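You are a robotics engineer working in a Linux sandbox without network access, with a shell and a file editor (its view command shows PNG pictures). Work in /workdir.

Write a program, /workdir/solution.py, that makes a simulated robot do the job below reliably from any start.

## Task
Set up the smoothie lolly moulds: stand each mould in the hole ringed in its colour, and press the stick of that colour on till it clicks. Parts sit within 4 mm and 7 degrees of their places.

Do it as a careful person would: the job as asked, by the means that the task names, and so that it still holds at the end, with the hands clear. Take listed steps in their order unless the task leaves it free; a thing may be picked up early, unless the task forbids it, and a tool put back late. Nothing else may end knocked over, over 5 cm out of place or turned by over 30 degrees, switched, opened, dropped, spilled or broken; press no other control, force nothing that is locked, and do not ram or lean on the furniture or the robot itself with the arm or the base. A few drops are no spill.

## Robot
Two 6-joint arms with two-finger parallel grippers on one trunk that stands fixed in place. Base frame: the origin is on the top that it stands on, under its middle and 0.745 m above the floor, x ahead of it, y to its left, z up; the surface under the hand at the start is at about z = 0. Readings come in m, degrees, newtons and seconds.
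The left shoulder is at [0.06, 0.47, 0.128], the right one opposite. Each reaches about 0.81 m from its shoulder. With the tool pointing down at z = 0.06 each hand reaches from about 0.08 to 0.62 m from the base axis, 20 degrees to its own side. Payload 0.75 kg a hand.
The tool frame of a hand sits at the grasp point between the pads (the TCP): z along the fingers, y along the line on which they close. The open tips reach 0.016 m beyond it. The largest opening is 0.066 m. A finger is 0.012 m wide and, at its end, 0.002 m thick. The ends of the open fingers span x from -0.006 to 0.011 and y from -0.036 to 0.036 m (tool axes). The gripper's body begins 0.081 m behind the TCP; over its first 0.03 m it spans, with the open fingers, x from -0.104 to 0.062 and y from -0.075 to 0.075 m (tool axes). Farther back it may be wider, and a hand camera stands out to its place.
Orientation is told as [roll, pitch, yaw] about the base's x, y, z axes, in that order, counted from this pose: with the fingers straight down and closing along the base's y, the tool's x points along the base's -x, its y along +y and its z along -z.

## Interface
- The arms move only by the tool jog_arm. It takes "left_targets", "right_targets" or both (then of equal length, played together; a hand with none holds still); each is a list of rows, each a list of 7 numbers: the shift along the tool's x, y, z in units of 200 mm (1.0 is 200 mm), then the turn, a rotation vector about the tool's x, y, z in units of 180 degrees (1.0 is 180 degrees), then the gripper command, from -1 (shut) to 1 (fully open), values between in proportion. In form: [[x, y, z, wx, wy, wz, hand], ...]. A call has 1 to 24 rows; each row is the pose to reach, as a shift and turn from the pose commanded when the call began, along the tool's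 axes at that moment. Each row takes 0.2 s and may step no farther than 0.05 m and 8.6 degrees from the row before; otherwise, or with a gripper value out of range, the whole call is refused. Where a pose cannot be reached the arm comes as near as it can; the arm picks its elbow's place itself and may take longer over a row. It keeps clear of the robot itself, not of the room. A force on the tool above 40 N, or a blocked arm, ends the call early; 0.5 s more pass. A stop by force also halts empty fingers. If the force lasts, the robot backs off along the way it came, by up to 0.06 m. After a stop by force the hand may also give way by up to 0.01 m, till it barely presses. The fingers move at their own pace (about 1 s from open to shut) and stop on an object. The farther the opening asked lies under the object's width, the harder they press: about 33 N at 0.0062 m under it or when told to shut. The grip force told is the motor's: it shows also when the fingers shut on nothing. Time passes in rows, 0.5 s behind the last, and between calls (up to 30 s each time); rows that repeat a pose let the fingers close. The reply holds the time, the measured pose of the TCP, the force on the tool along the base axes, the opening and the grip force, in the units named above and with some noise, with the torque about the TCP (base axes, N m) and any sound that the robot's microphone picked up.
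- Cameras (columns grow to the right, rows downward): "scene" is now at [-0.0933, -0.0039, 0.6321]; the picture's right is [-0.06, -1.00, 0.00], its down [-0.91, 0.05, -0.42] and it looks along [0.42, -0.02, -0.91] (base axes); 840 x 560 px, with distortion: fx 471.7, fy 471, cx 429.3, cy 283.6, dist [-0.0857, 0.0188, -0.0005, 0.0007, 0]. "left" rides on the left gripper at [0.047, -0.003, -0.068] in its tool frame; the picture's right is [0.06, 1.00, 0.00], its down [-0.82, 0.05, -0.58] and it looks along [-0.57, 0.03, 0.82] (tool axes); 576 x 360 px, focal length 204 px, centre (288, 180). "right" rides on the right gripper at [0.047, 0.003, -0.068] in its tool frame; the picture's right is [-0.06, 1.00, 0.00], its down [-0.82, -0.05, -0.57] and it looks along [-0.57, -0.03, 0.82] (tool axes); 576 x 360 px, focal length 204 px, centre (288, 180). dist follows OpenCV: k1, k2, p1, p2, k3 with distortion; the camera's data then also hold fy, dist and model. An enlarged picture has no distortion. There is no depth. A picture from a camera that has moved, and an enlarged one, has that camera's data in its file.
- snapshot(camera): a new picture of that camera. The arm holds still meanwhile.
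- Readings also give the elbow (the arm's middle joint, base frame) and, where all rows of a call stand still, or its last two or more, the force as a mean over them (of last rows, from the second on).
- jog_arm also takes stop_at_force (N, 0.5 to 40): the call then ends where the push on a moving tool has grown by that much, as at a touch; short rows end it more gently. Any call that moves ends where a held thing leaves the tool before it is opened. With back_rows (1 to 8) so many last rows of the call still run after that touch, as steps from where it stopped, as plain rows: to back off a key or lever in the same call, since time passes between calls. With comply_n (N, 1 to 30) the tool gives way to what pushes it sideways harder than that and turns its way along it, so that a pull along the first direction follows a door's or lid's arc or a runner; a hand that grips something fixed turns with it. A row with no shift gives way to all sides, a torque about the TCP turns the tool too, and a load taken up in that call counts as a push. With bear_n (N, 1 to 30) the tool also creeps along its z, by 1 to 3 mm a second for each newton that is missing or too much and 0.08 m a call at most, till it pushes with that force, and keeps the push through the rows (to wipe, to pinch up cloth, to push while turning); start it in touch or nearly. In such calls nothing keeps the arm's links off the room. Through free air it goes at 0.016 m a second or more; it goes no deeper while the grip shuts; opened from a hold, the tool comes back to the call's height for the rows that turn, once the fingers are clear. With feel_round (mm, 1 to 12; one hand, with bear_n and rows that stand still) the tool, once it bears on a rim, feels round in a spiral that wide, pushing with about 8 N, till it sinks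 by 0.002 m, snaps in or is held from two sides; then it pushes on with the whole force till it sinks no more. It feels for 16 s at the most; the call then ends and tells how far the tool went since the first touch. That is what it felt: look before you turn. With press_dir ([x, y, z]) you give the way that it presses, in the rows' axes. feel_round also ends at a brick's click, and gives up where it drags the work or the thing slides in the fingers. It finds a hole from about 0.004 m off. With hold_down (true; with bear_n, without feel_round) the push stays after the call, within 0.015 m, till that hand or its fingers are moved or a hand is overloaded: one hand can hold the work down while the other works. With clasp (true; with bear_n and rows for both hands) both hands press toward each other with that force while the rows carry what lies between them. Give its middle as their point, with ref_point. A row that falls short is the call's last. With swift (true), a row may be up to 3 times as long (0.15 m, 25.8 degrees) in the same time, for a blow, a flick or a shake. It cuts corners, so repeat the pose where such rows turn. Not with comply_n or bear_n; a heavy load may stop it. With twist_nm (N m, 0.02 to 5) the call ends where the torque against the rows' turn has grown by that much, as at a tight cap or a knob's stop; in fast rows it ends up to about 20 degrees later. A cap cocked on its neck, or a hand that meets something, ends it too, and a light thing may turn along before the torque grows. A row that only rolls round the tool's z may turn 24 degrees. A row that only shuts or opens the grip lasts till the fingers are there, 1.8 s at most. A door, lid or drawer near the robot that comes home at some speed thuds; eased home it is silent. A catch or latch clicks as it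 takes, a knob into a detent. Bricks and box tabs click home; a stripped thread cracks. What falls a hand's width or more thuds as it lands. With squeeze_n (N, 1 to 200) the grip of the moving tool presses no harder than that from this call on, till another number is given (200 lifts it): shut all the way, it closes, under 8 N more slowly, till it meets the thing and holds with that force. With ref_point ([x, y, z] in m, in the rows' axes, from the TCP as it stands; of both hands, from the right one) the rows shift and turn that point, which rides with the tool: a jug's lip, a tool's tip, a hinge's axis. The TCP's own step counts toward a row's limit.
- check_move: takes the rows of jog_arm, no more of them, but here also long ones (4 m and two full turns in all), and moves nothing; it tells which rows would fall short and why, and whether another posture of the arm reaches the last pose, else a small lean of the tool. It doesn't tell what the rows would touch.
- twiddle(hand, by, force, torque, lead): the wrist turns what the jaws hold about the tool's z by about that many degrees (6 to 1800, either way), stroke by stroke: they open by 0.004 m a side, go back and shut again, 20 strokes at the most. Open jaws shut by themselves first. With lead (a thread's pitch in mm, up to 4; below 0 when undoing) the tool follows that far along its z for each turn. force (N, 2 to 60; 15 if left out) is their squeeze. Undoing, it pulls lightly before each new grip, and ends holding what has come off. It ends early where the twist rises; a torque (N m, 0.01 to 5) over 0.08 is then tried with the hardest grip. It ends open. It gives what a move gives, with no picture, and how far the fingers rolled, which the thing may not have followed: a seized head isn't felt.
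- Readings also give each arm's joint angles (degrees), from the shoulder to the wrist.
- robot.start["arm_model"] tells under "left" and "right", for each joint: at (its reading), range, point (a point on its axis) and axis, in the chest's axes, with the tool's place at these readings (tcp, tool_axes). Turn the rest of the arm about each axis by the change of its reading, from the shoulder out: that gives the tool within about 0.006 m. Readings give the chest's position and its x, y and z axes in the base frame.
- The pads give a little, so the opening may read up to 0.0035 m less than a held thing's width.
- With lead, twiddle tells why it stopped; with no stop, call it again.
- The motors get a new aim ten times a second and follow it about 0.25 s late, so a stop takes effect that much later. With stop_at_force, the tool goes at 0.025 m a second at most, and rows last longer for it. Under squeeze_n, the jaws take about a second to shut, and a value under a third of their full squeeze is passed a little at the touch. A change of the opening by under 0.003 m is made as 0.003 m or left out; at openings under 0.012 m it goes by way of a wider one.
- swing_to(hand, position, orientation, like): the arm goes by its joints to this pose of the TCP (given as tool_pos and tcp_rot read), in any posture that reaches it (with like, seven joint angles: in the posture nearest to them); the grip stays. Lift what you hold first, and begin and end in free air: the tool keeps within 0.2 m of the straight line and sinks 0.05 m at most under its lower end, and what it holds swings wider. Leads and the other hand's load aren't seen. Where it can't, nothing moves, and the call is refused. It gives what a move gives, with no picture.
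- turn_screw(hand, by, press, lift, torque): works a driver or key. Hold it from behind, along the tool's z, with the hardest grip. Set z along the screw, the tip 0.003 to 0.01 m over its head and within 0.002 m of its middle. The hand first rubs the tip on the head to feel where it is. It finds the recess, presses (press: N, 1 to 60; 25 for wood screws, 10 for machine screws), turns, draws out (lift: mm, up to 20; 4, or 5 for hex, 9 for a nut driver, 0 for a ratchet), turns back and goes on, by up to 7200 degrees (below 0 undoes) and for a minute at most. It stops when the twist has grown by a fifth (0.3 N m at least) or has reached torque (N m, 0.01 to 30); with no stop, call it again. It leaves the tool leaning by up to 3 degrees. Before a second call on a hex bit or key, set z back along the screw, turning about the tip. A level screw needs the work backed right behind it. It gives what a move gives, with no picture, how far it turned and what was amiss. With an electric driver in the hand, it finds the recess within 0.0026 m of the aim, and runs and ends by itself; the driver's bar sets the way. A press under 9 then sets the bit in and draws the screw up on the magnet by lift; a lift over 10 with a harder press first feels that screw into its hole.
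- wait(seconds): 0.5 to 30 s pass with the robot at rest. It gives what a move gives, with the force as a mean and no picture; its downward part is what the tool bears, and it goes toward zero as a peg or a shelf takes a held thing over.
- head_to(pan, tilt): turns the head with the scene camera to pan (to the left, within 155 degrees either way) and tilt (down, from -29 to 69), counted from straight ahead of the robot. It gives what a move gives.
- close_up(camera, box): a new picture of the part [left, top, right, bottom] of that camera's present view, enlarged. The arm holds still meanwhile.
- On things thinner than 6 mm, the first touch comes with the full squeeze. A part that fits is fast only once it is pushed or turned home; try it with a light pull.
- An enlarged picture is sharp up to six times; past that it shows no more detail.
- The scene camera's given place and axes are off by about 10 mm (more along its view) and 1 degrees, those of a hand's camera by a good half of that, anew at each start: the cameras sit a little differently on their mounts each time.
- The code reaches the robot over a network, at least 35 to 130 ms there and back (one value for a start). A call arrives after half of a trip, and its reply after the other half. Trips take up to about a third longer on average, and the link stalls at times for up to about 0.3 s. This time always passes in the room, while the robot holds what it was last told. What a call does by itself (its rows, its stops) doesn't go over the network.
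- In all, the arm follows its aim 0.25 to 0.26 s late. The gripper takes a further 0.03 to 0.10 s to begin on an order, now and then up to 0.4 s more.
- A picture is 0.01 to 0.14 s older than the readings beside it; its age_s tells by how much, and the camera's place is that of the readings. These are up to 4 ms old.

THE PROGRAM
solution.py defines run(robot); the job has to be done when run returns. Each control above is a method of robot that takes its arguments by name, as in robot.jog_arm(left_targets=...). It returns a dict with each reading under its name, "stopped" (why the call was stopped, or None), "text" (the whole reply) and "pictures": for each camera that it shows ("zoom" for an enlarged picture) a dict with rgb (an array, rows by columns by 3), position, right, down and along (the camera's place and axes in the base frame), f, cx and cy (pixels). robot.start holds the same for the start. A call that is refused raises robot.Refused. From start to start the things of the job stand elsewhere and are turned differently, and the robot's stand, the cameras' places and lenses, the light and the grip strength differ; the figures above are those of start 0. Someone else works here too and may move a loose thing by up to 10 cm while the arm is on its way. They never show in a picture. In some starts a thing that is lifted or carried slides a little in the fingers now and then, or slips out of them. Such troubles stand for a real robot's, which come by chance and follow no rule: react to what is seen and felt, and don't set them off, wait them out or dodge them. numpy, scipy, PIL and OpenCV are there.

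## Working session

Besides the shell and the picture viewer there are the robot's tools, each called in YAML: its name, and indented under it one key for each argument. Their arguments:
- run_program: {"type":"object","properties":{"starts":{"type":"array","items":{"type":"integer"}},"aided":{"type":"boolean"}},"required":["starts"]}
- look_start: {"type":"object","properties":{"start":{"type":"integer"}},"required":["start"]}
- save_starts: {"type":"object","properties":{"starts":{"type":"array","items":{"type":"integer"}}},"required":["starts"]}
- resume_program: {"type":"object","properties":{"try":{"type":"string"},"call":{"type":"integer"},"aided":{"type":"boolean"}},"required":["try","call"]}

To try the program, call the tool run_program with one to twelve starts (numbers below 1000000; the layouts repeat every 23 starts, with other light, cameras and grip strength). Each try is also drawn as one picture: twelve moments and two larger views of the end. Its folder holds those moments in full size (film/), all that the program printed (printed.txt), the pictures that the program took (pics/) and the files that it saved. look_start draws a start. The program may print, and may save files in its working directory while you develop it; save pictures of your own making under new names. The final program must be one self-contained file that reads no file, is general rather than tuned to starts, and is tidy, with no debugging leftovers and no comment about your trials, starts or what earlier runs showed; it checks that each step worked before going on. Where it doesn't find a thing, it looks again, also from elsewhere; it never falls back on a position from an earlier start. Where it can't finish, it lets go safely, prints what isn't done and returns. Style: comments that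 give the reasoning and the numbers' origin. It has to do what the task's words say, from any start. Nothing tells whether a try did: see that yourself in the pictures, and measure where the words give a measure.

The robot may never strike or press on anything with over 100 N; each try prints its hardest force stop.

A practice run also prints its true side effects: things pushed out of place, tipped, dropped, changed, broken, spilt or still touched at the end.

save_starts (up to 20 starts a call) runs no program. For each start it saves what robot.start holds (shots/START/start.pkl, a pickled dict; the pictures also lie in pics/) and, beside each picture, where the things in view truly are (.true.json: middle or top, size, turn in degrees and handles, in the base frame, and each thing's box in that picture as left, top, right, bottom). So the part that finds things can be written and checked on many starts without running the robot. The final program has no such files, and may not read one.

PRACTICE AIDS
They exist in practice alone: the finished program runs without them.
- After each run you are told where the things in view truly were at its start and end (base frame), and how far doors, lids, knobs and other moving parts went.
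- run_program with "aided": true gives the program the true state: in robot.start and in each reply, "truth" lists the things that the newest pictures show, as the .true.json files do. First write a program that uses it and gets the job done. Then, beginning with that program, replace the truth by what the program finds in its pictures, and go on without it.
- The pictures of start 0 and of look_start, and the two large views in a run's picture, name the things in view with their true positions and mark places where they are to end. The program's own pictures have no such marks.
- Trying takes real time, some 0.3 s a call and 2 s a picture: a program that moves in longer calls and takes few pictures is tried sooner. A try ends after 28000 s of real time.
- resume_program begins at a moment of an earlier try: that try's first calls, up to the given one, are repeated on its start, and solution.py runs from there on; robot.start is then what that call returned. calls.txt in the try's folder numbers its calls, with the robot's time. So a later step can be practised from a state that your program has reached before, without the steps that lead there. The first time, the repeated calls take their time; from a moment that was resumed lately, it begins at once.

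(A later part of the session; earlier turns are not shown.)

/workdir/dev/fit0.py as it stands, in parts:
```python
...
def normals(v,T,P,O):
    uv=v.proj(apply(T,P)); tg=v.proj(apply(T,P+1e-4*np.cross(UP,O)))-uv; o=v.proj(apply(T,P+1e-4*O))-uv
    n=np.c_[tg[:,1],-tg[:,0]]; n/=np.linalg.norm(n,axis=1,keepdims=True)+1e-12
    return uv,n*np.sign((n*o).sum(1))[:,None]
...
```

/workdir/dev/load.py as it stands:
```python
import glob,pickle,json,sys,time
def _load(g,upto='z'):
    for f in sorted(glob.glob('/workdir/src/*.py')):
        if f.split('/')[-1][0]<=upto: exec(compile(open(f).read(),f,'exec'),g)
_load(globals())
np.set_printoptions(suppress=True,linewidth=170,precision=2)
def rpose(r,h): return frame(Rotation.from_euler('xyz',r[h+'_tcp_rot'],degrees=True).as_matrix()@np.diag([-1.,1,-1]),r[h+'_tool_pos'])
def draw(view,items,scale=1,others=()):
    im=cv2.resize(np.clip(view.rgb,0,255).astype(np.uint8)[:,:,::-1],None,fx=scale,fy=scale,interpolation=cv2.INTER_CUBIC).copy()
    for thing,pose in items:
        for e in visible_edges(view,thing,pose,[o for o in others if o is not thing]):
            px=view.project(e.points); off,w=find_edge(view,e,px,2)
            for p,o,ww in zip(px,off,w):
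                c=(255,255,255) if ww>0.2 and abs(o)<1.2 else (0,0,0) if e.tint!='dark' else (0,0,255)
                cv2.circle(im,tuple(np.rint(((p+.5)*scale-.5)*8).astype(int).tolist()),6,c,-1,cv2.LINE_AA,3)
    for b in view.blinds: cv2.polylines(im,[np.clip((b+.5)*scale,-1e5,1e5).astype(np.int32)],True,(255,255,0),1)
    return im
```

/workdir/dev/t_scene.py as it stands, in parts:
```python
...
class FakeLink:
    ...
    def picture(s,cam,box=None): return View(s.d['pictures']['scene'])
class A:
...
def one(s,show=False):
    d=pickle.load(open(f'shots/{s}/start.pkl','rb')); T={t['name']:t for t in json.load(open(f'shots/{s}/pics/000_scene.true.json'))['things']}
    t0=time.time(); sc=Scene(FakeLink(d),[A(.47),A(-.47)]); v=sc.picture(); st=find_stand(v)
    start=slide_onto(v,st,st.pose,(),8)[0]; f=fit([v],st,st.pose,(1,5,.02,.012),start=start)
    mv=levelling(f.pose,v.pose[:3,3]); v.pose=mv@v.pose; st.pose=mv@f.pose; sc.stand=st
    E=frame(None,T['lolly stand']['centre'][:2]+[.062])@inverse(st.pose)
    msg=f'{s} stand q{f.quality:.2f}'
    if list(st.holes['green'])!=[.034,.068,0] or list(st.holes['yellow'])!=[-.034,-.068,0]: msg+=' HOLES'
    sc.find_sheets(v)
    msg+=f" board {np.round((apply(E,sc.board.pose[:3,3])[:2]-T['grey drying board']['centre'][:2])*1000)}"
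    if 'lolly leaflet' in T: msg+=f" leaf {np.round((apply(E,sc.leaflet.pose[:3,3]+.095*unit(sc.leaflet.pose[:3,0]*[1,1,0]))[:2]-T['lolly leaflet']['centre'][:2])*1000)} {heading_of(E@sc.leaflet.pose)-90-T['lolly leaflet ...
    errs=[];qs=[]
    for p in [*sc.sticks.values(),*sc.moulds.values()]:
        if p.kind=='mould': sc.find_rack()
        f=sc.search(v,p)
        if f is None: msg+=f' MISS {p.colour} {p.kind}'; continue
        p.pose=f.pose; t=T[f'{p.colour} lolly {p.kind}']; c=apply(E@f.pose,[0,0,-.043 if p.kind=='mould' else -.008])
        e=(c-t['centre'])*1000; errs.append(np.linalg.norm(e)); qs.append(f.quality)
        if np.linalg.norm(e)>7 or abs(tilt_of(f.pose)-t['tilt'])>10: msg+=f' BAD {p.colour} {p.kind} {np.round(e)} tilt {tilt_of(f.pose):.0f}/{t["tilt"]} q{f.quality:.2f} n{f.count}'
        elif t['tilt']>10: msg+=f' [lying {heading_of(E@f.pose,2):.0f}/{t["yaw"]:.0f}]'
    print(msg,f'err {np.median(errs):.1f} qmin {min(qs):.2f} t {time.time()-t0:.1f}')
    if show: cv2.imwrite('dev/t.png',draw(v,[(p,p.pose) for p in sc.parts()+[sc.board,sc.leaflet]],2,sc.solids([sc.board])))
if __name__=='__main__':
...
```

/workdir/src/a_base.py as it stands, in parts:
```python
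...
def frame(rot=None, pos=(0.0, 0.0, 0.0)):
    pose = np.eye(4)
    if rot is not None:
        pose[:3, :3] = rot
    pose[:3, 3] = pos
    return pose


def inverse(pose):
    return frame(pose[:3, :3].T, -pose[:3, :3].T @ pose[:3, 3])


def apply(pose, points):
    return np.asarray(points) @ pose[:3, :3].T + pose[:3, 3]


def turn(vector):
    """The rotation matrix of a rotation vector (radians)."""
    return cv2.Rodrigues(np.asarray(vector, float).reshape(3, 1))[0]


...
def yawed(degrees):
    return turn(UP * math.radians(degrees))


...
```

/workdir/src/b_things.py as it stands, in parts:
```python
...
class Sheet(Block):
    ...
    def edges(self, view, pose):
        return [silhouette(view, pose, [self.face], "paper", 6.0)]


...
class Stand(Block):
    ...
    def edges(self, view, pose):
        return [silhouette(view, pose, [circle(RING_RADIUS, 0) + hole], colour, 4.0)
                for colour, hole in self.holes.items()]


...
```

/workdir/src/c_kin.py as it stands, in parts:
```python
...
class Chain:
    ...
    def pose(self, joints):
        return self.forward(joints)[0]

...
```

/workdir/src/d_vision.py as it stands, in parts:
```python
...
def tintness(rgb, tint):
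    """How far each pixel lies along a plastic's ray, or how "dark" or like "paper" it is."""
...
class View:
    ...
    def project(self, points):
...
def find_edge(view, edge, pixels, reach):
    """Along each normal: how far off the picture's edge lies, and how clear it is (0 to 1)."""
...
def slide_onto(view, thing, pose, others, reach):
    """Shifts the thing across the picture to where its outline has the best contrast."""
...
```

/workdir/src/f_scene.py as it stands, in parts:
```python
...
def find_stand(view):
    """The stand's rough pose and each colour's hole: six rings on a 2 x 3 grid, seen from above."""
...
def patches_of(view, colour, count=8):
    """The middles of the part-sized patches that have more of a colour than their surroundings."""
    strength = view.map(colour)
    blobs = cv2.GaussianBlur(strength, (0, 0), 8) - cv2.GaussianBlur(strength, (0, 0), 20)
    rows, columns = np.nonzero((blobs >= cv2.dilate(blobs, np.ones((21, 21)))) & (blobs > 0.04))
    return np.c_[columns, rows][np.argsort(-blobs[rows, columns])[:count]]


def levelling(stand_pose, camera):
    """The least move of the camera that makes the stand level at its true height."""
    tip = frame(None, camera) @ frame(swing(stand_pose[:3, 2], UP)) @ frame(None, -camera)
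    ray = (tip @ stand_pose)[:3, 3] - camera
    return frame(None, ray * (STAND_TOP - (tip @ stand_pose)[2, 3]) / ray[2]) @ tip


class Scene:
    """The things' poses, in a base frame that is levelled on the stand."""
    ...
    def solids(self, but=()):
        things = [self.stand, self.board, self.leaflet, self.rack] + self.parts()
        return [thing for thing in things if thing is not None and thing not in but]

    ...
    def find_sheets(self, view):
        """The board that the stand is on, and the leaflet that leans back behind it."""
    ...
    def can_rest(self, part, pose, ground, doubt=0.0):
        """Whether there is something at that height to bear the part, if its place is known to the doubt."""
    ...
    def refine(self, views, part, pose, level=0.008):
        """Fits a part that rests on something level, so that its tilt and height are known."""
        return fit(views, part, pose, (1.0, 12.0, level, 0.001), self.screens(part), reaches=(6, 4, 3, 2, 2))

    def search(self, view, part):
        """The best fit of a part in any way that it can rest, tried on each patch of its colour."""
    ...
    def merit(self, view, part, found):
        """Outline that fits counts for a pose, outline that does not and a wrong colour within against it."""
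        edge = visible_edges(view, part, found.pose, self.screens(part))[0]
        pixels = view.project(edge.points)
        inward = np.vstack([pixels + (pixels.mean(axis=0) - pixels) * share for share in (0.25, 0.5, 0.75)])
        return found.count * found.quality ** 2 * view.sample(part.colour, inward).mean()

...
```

```bash
cd /workdir && cat > dev/d3.py <<'E'
from t_scene import *
out=[]
for s,name in [(0,'purple stick'),(9,'blue stick'),(5,'green mould'),(8,'purple mould'),(22,'purple mould'),(4,'orange mould'),(19,'orange stick'),(3,'purple mould')]:
    d=pickle.load(open(f'shots/{s}/start.pkl','rb')); T={t['name']:t for t in json.load(open(f'shots/{s}/pics/000_scene.true.json'))['things']}
    sc=Scene(FakeLink(d),[A(.47),A(-.47)]); v=sc.picture(); st=find_stand(v)
    start=slide_onto(v,st,st.pose,(),8)[0]; f=fit([v],st,st.pose,(1,5,.02,.012),start=start)
    mv=levelling(f.pose,v.pose[:3,3]); v.pose=mv@v.pose; st.pose=mv@f.pose; sc.stand=st
    E=frame(None,T['lolly stand']['centre'][:2]+[.062])@inverse(st.pose); sc.find_sheets(v)
    c,k=name.split(); p=(sc.moulds if k=='mould' else sc.sticks)[c]; t=T[f'{c} lolly {k}']
    tp=inverse(E)@frame(None,np.array(t['centre'])+[0,0,.043 if k=='mould' else .008])
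    if t['tilt']>10:
        R=yawed(t['yaw']+90)@turn([0,np.radians(84.5),0]); tp=inverse(E)@frame(R,np.array(t['centre'])+R[:,2]*.043)
    ft=sc.refine([v],p,tp); fs=sc.search(v,p)
    print(s,name,'true',round(ft.quality,2),ft.count,round(sc.merit(v,p,ft),1),'found',round(fs.quality,2),fs.count,round(sc.merit(v,p,fs),1),'rest',[sc.can_rest(p,ft.pose,g) for g in (0,.012,.077)], 'patch d',np.linalg.norm(patches_of(v,c)-v.project(apply(tp,p.middle*.3)),axis=1).min().round())
    px=v.project(apply(tp,p.middle)).astype(int)
    for ff in (ft,fs):
        im=draw(v,[(p,ff.pose)],4,sc.solids([sc.board])); im=cv2.copyMakeBorder(im,200,200,200,200,0); out.append(im[px[1]*4+20:px[1]*4+380,px[0]*4+20:px[0]*4+380])
cv2.imwrite('dev/t.png',np.vstack([np.hstack(out[i:i+4]) for i in range(0,16,4)]))
E
cd /workdir && python3 dev/d3.py
```

```text
0 purple stick true 0.65 31 11.2 found 0.77 30 16.7 rest [False, False, True] patch d 0.0
9 blue stick true 0.74 32 16.0 found 0.88 29 21.7 rest [False, False, True] patch d 1.0
5 green mould true 0.6 44 14.2 found 0.62 45 15.2 rest [False, True, False] patch d 1.0
8 purple mould true 0.62 36 11.7 found 0.78 32 16.8 rest [np.True_, np.False_, False] patch d 1.0
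22 purple mould true 0.36 21 1.2 found 0.52 23 3.0 rest [np.True_, np.False_, False] patch d 2.0
4 orange mould true 0.91 48 29.3 found 0.5 24 3.5 rest [np.True_, np.False_, False] patch d 38.0
19 orange stick true 0.67 32 10.3 found 0.67 30 12.1 rest [False, False, True] patch d 3.0
3 purple mould true 0.36 20 1.4 found 0.45 18 1.8 rest [np.True_, np.False_, False] patch d 1.0
```

View /workdir/dev/t.png

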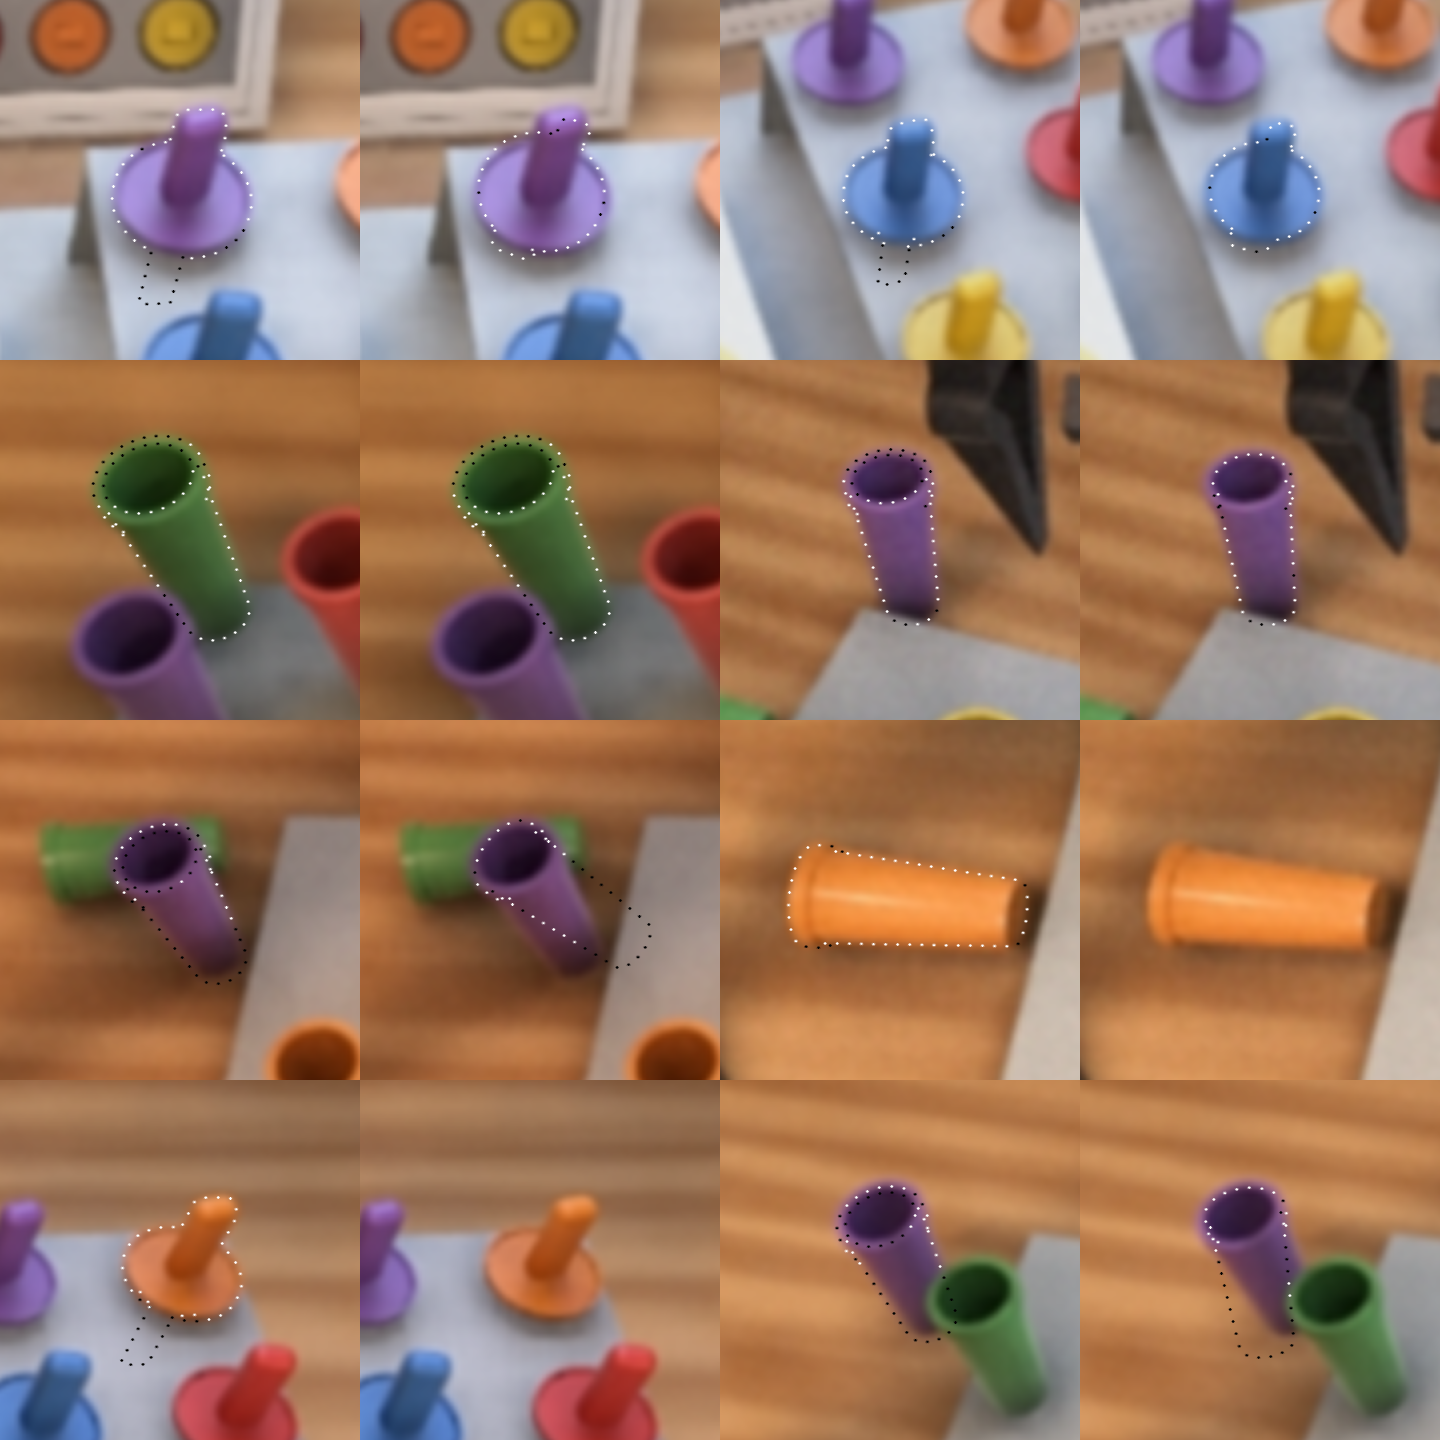

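```bash
cd /workdir && cat > dev/d4.py <<'E'
from t_scene import *
for s,name in [(5,'green mould'),(3,'purple mould')]:
    d=pickle.load(open(f'shots/{s}/start.pkl','rb')); T={t['name']:t for t in json.load(open(f'shots/{s}/pics/000_scene.true.json'))['things']}
    sc=Scene(FakeLink(d),[A(.47),A(-.47)]); v=sc.picture(); st=find_stand(v)
    start=slide_onto(v,st,st.pose,(),8)[0]; f=fit([v],st,st.pose,(1,5,.02,.012),start=start)
    mv=levelling(f.pose,v.pose[:3,3]); v.pose=mv@v.pose; st.pose=mv@f.pose; sc.stand=st
    E=frame(None,T['lolly stand']['centre'][:2]+[.062])@inverse(st.pose); sc.find_sheets(v)
    c,k=name.split(); p=(sc.moulds if k=='mould' else sc.sticks)[c]; t=T[f'{c} lolly {k}']
    tp=inverse(E)@frame(None,np.array(t['centre'])+[0,0,.043 if k=='mould' else .008])
    ft=sc.refine([v],p,tp); print((ft.pose-tp)[:3,3]*1000)
    e=p.edges(v,ft.pose)[0]; px=v.project(e.points); off,w=find_edge(v,e,px,4)
    for i in range(0,len(px),5):
        st=np.arange(-6,6.1,1); g=px[i]+e.normals[i]*st[:,None]
        rgb=cv2.remap(v.rgb,g[None].astype(np.float32),None,cv2.INTER_LINEAR)[0]
        print(px[i].round(),f'{off[i]:.1f} {w[i]:.2f}','T',np.round(tintness(rgb,c)*100).astype(int),'S',np.linalg.norm(np.diff(rgb,axis=0),axis=1).round().astype(int))
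E
python3 dev/d4.py
```

```text
[ 0.23  0.21 -0.  ]
[260. 192.] -0.2 0.82 T [ 48  40  35  33  28  15  -1 -15 -25 -30 -32 -32 -32] S [44 45 17  5 12 21 19 12  6  2  1  1]
[232. 197.] -0.2 0.86 T [ 52  52  51  41  29  14  -3 -20 -30 -35 -37 -37 -37] S [ 5 13 27 33 22 19 18 12  6  2  0  1]
[235. 184.] -2.2 0.92 T [ 47  47  47  38  25  10  -6 -22 -32 -37 -38 -38 -38] S [ 5  7 23 34 30 20 18 11  5  1  1  2]
[250. 180.] -2.3 0.93 T [ 43  44  43  36  24  10  -5 -20 -29 -33 -34 -34 -34] S [ 2  8 27 42 35 19 17 11  6  3  3  4]
[260. 189.] -0.4 0.84 T [ 47  42  36  32  25  11  -6 -20 -28 -32 -33 -34 -34] S [31 40 24 12 15 20 17 10  4  2  1  2]
[261. 231.] 0.0 0.74 T [27 26 25 23 20 14  8  2 -1 -2 -2 -3 -3] S [ 2  3  3  2  9 18 19 11  6  6  9 10]
[250. 222.] -2.2 0.78 T [ 29  26  18   5  -9 -21 -28 -35 -43 -49 -46 -44 -44] S [ 2  7 18 31 27  7 31 41 24  6  2  0]
[242. 209.] -0.2 0.69 T [ 31  29  26  19   7  -6 -16 -22 -26 -28 -28 -29 -29] S [ 2  2  4 10 23 38 36 12  2  5  5  4]
[257. 187.] -1.2 0.92 T [ 49  50  51  47  40  32  23   9  -7 -21 -32 -37 -38] S [ 3  6 16 28 37 33 20 18 16 12  7  4]
[263. 202.] -1.1 0.84 T [ 37  37  36  34  27  16   3 -12 -25 -32 -34 -35 -35] S [ 4  3  5 10 15 14 15 14  7  2  1  0]
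[268. 216.] -1.0 0.81 T [ 35  35  35  33  29  22  11   1  -9 -16 -20 -21 -21] S [ 4  5  5  8 13 12  9 11  7  4  2  2]
[-2.51 -0.97 -0.04]
[291. 281.] 0.1 0.85 T [ 35  31  29  29  26  14  -5 -26 -45 -59 -66 -67 -67] S [40 39 17  3 12 21 22 18 12  6  3  3]
[269. 277.] -1.5 0.94 T [ 48  48  49  47  34  18  -1 -23 -44 -59 -66 -68 -69] S [ 5  7 14 35 48 37 22 21 13  6  2  1]
[282. 270.] -0.4 0.95 T [ 32  33  33  34  35  26  10  -9 -30 -49 -64 -72 -74] S [ 2  2  1  6 31 59 48 31 19 17 12  7]
[298. 304.] -7.3 0.00 T [-25 -30 -35 -39 -41 -42 -43 -43 -41 -39 -38 -37 -38] S [ 6 14 18 11  6  6  0  7 11  9  9  4]
[286. 307.] -7.2 0.00 T [-13  -7 -10 -19 -32 -42 -50 -56 -59 -61 -62 -63 -63] S [10  6 11 22 25 19  9  4  2  2  4  4]
[278. 294.] -1.1 0.07 T [ 13  10   5  -4 -18 -35 -49 -61 -66 -66 -63 -61 -60] S [ 3  5 10 18 27 26 14  6  7 10  9  6]
[289. 276.] -0.3 0.91 T [ 34  34  33  31  28  23  16   2 -16 -34 -48 -56 -60] S [ 4  7 11 21 30 37 26 28 24 15  8  6]
[295. 290.] -0.0 0.79 T [ 26  28  29  28  24  14  -1 -17 -32 -42 -46 -47 -47] S [ 5  7  6  6 12 17 18 14  8  4  3  1]
```

```bash
cd /workdir && df -h . | tail -1; ls runs/003_start2 runs/003_start2/pics | head -24; head -5 runs/003_start2/calls.txt | cut -c1-200; python3 - <<'E'
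import pickle,numpy as np
np.set_printoptions(suppress=True,precision=3,linewidth=150)
d=pickle.load(open('shots/0/start.pkl','rb'))
print(list(d)); m=d['arm_model']['left']
for k in m: print(k,np.array(m[k]).tolist())
L=pickle.load(open('runs/004_start0/log.pkl','rb'))
for n,k,r in L[:3]: print(n,{a:(b if a!='pictures' else list(b)) for a,b in r.items() if a in('text','stopped','pictures')}, list(r))
E
cat dev/ex.py
```

```text
/dev/vda        252G  1.7G   80G   3% /
runs/003_start2:
calls.txt
film
film.png
log.pkl
pics
printed.txt
solution.py

runs/003_start2/pics:
000_left.json
000_left.png
000_right.json
000_right.png
000_scene.json
000_scene.png
001_zoom.json
001_zoom.png
002_zoom.json
002_zoom.png
003_zoom.json
003_zoom.png
004_zoom.json
004_zoom.png
1 0.1 s close_up
2 0.1 s close_up
3 0.2 s close_up
4 0.3 s close_up
5 2.2 s jog_arm
['stopped', 'text', 'clock', 'left_tool_pos', 'left_tcp_rot', 'left_wrist_force', 'left_torque', 'left_width', 'left_finger_force', 'left_joint angles', 'left_elbow', 'right_tool_pos', 'right_tcp_rot', 'right_wrist_force', 'right_torque', 'right_width', 'right_finger_force', 'right_joint angles', 'right_elbow', 'chest position', 'chest axes', 'head pan, tilt', 'pictures', 'arm_model']
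at [50.99, 11.07, 0.0, 73.82, 0.03, 96.03, 50.67]
range [[-175.0, 175.0], [-104.0, 70.0], [0.0, 0.0], [2.0, 178.0], [-175.0, 175.0], [-105.0, 126.0], [-175.0, 175.0]]
point [[0.06, 0.47, -0.048], [0.06, 0.47, 0.0], [0.06, 0.47, 0.0], [0.133, 0.3798, 0.283], [0.2584, 0.2251, 0.3008], [0.3211, 0.1477, 0.3098], [0.32, 0.1489, 0.205]]
axis [[0.0, 0.0, -1.0], [0.777, 0.6295, 0.0], [0.0, 0.0, 0.0], [0.777, 0.6295, 0.0], [-0.627, 0.7739, -0.0891], [0.777, 0.6295, -0.0004], [0.0104, -0.0121, 0.9999]]
slides [False, False, False, False, False, False, False]
tcp [0.3191, 0.1501, 0.11]
tool_axes [[-0.9999, 0.0047, 0.0096], [0.0048, 0.9999, 0.0121], [-0.0096, 0.0121, -0.9999]]
start {'stopped': None, 'text': 'clock: 0.0\nleft_tool_pos: [0.3191, 0.1503, 0.238]\nleft_tcp_rot: [0.7, 0.6, -0.3]\nleft_wrist_force: [1.4, 0.2, 0.1]\nleft_torque: [-0.02, -0.03, 0.01]\nleft_width: 0.066\nleft_finger_force: 0.0\nleft_joint angles: [51.0, 11.1, 0.0, 73.8, 0.0, 96.0, 50.7]\nleft_elbow: [0.133, 0.38, 0.411]\nright_tool_pos: [0.3228, -0.1424, 0.2379]\nright_tcp_rot: [-0.7, 0.5, 0.3]\nright_wrist_force: [-0.3, 0.4, -1.0]\nright_torque: [0.01, 0.03, -0.03]\nright_width: 0.066\nright_finger_force: 0.0\nright_joint angles: [51.3, 12.8, 0.0, 71.4, 0.0, 96.7, 51.0]\nright_elbow: [0.1382, -0.373, 0.4071]\nchest position: [0.0001, 0.0, 0.1279]\nchest axes: [[1.0, 0.0, 0.0], [0.0, 1.0, 0.0], [0.0, 0.0, 1.0]]\nhead pan, tilt: [-3.3, 65.2]', 'pictures': ['scene', 'right', 'left']} ['stopped', 'text', 'clock', 'left_tool_pos', 'left_tcp_rot', 'left_wrist_force', 'left_torque', 'left_width', 'left_finger_force', 'left_joint angles', 'left_elbow', 'right_tool_pos', 'right_tcp_rot', 'right_wrist_force', 'right_torque', 'right_width', 'right_finger_force', 'right_joint angles', 'right_elbow', 'chest position', 'chest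 axes', 'head pan, tilt', 'truth', 'pictures', 'arm_model']
jog_arm {'stopped': None, 'text': "clock: 2.8\nleft_tool_pos: [0.3012, 0.4197, 0.248]\nleft_tcp_rot: [-0.3, 0.1, 0.0]\nleft_wrist_force: [8.1, -2.1, 3.0]\nleft_torque: [0.05, -0.22, 0.05]\nleft_width: 0.066\nleft_finger_force: 0.1\nleft_joint angles: [11.5, -21.2, 0.0, 107.7, 0.3, 93.6, 11.6]\nleft_elbow: [0.0081, 0.4811, 0.429]\nright_tool_pos: [0.3228, -0.1424, 0.2378]\nright_tcp_rot: [-0.7, 0.5, 0.3]\nright_wrist_force: [0.8, 0.6, 0.0]\nright_torque: [-0.12, -0.02, -0.03]\nright_width: 0.066\nright_finger_force: 0.2\nright_joint angles: [51.3, 12.8, 0.0, 71.5, 0.0, 96.6, 51.0]\nright_elbow: [0.1382, -0.373, 0.4071]\nleft joints allow a turn about the tool's z of: [180.0, -160.0]\nchest position: [0.0001, 0.0, 0.1279]\nchest axes: [[1.0, 0.0, 0.0], [0.0, 1.0, 0.0], [0.0, 0.0, 1.0]]\nhead pan, tilt: [-3.3, 65.2]", 'pictures': []} ['stopped', 'text', 'clock', 'left_tool_pos', 'left_tcp_rot', 'left_wrist_force', 'left_torque', 'left_width', 'left_finger_force', 'left_joint angles', 'left_elbow', 'right_tool_pos', 'right_tcp_rot', 'right_wrist_force', 'right_torque', 'right_width', 'right_finger_force', 'right_joint angles', 'right_elbow', "left joints allow a turn about the tool's z of", 'chest position', 'chest axes', 'head pan, tilt', 'truth', 'pictures']
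jog_arm {'stopped': None, 'text': "clock: 5.6\nleft_tool_pos: [0.3007, 0.4196, 0.2484]\nleft_tcp_rot: [-0.5, 0.0, 0.1]\nleft_wrist_force: [6.6, -1.1, 2.4]\nleft_torque: [0.1, -0.14, 0.0]\nleft_width: 0.066\nleft_finger_force: 0.1\nleft_joint angles: [11.4, -21.4, 0.0, 107.7, 0.5, 93.6, 11.5]\nleft_elbow: [0.007, 0.4809, 0.4289]\nright_tool_pos: [0.3006, -0.4208, 0.2492]\nright_tcp_rot: [0.4, 0.1, -0.1]\nright_wrist_force: [7.4, 1.8, 2.8]\nright_torque: [-0.03, -0.3, -0.05]\nright_width: 0.066\nright_finger_force: 0.1\nright_joint angles: [11.2, -21.3, 0.0, 107.5, 0.5, 93.9, 11.3]\nright_elbow: [0.0079, -0.4799, 0.4289]\nright joints allow a turn about the tool's z of: [160.0, -180.0]\nchest position: [0.0001, 0.0, 0.1279]\nchest axes: [[1.0, 0.0, 0.0], [0.0, 1.0, 0.0], [0.0, 0.0, 1.0]]\nhead pan, tilt: [-3.3, 65.2]", 'pictures': []} ['stopped', 'text', 'clock', 'left_tool_pos', 'left_tcp_rot', 'left_wrist_force', 'left_torque', 'left_width', 'left_finger_force', 'left_joint angles', 'left_elbow', 'right_tool_pos', 'right_tcp_rot', 'right_wrist_force', 'right_torque', 'right_width', 'right_finger_force', 'right_joint angles', 'right_elbow', "right joints allow a turn about the tool's z of", 'chest position', 'chest axes', 'head pan, tilt', 'truth', 'pictures']
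import numpy as np, pickle
from scipy.spatial.transform import Rotation as Rot
R0=np.diag([-1.,1,-1])
def RR(psi,tau=0,roll=0): return (Rot.from_euler('z',psi,degrees=True)*Rot.from_euler('y',-tau,degrees=True)*Rot.from_euler('x',roll,degrees=True)).as_matrix()@R0
def pose(r,h):
    return np.array(r[h+'_tool_pos']), Rot.from_euler('xyz',r[h+'_tcp_rot'],degrees=True).as_matrix()@R0
class Ex:
    def __init__(s,robot): s.r=robot; s.last=robot.start; s.log=[('start',None,robot.start)]; s.g={'left':1,'right':1}
    def call(s,name,**k):
        r=getattr(s.r,name)(**k)
        if 'left_tool_pos' in r: s.last=r
        s.log.append((name,k,r)); return r
    def go(s,h,p,R,g=None,step=0.03,hold=1,**k):
        if g is not None: s.g[h]=g
        p0,Ra=pose(s.last,h)
        d=Ra.T@(np.array(p)-p0); w=Rot.from_matrix(Ra.T@R).as_rotvec()
        n=int(max(1,np.ceil(np.linalg.norm(d)/step),np.ceil(np.degrees(np.linalg.norm(w))/8)))
        rows=[[float(v) for v in list(d*(i/n)/0.2)+list(w*(i/n)/np.pi)+[s.g[h]]] for i in range(1,n+1)]
        rows+= [rows[-1]]*hold
        return s.call('jog_arm',**{h+'_targets':rows},**k)
    def save(s): pickle.dump(s.log,open('log.pkl','wb'))
```

```bash
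cd /workdir && cat runs/003_start2/pics/001_zoom.json runs/003_start2/pics/000_scene.json | tr -d ' \n'; echo; python3 - <<'E'
import pickle,numpy as np
seen=set()
for s in range(23):
    d=pickle.load(open(f'shots/{s}/start.pkl','rb'))
    k=(tuple(np.round(d['left_tool_pos'],2)),tuple(np.round(d['right_tool_pos'],2)))
    if k not in seen: seen.add(k); print(s,d['left_tool_pos'],d['left_tcp_rot'],d['right_tool_pos'],d['head pan, tilt'])
E
```

```text
{"position":[-0.0917,0.0099,0.6339],"right":[0.143,-0.9897,0.0],"down":[-0.8871,-0.1281,-0.4435],"along":[0.439,0.0634,-0.8963],"f":1520.7,"cx":23.2,"cy":50.3,"age_s":0.039}{"position":[-0.0917,0.0099,0.6339],"right":[0.143,-0.9897,0.0],"down":[-0.8871,-0.1281,-0.4435],"along":[0.439,0.0634,-0.8963],"f":416.1,"cx":429.3,"cy":283.6,"fy":415.5,"dist":[-0.0857,0.0188,-0.0005,0.0007,0],"model":"radial","age_s":0.035}
0 [0.3191, 0.1503, 0.238] [0.7, 0.6, -0.3] [0.3228, -0.1424, 0.2379] [-3.3, 65.2]
1 [0.2634, 0.1184, 0.292] [0.7, 0.4, -0.2] [0.3329, -0.1155, 0.2591] [-0.6, 54.0]
2 [0.3069, 0.1741, 0.2379] [0.7, 0.6, -0.3] [0.3253, -0.1367, 0.2376] [8.2, 63.7]
3 [0.3336, 0.1143, 0.2591] [0.8, 0.6, -0.3] [0.3197, -0.1492, 0.2378] [9.0, 51.5]
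4 [0.3385, 0.098, 0.237] [0.8, 0.5, -0.3] [0.2956, -0.1923, 0.2607] [4.1, 59.9]
5 [0.3218, 0.1447, 0.2598] [0.7, 0.5, -0.3] [0.3258, -0.1351, 0.2746] [2.2, 60.7]
6 [0.3382, 0.0987, 0.2374] [0.6, 0.6, -0.4] [0.3102, -0.1682, 0.2385] [-3.1, 62.1]
7 [0.3232, 0.1421, 0.284] [0.7, 0.4, -0.2] [0.3312, -0.1214, 0.2371] [3.7, 61.5]
8 [0.3053, 0.1774, 0.2378] [0.7, 0.6, -0.1] [0.3493, -0.0551, 0.2363] [19.3, 58.9]
9 [0.3335, 0.1142, 0.2376] [0.7, 0.5, -0.3] [0.3054, -0.1775, 0.2381] [-15.4, 56.8]
10 [0.329, 0.1262, 0.2377] [0.7, 0.5, -0.2] [0.2847, -0.2093, 0.2979] [-0.3, 65.7]
11 [0.3954, 0.4696, 0.2036] [0.1, 0.8, 0.1] [0.2745, -0.3162, 0.3567] [-13.1, 57.8]
12 [0.2881, 0.0087, 0.2369] [0.9, 0.4, -0.3] [0.3188, -0.2705, 0.2805] [-9.1, 65.7]
13 [0.2806, 0.0666, 0.2724] [0.8, 0.4, -0.3] [0.343, -0.2385, 0.2385] [-2.1, 62.5]
14 [0.3395, 0.0934, 0.2367] [0.8, 0.6, -0.3] [0.3029, -0.1806, 0.238] [1.5, 62.6]
15 [0.3408, 0.0896, 0.2374] [0.8, 0.5, -0.3] [0.2999, -0.1871, 0.2932] [-2.2, 60.7]
16 [0.3358, 0.1067, 0.2373] [0.7, 0.7, -0.3] [0.3962, -0.4695, 0.2303] [14.5, 61.2]
17 [0.35, 0.2279, 0.238] [0.6, 0.6, -0.2] [0.3333, -0.1141, 0.2368] [22.6, 56.0]
18 [0.3124, 0.1648, 0.2383] [0.6, 0.5, -0.2] [0.2793, -0.0717, 0.2699] [17.6, 54.7]
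19 [0.288, 0.0043, 0.2393] [0.2, 0.1, -0.3] [0.2824, -0.2131, 0.3231] [-3.1, 54.5]
20 [0.3188, 0.1522, 0.265] [0.8, 0.5, -0.2] [0.3963, -0.4695, 0.2605] [11.2, 60.3]
21 [0.2741, 0.0914, 0.279] [0.8, 0.4, -0.3] [0.3344, -0.2497, 0.2389] [1.0, 54.8]
22 [0.3336, 0.113, 0.2373] [0.7, 0.5, -0.3] [0.321, -0.1458, 0.2378] [3.0, 63.6]
```

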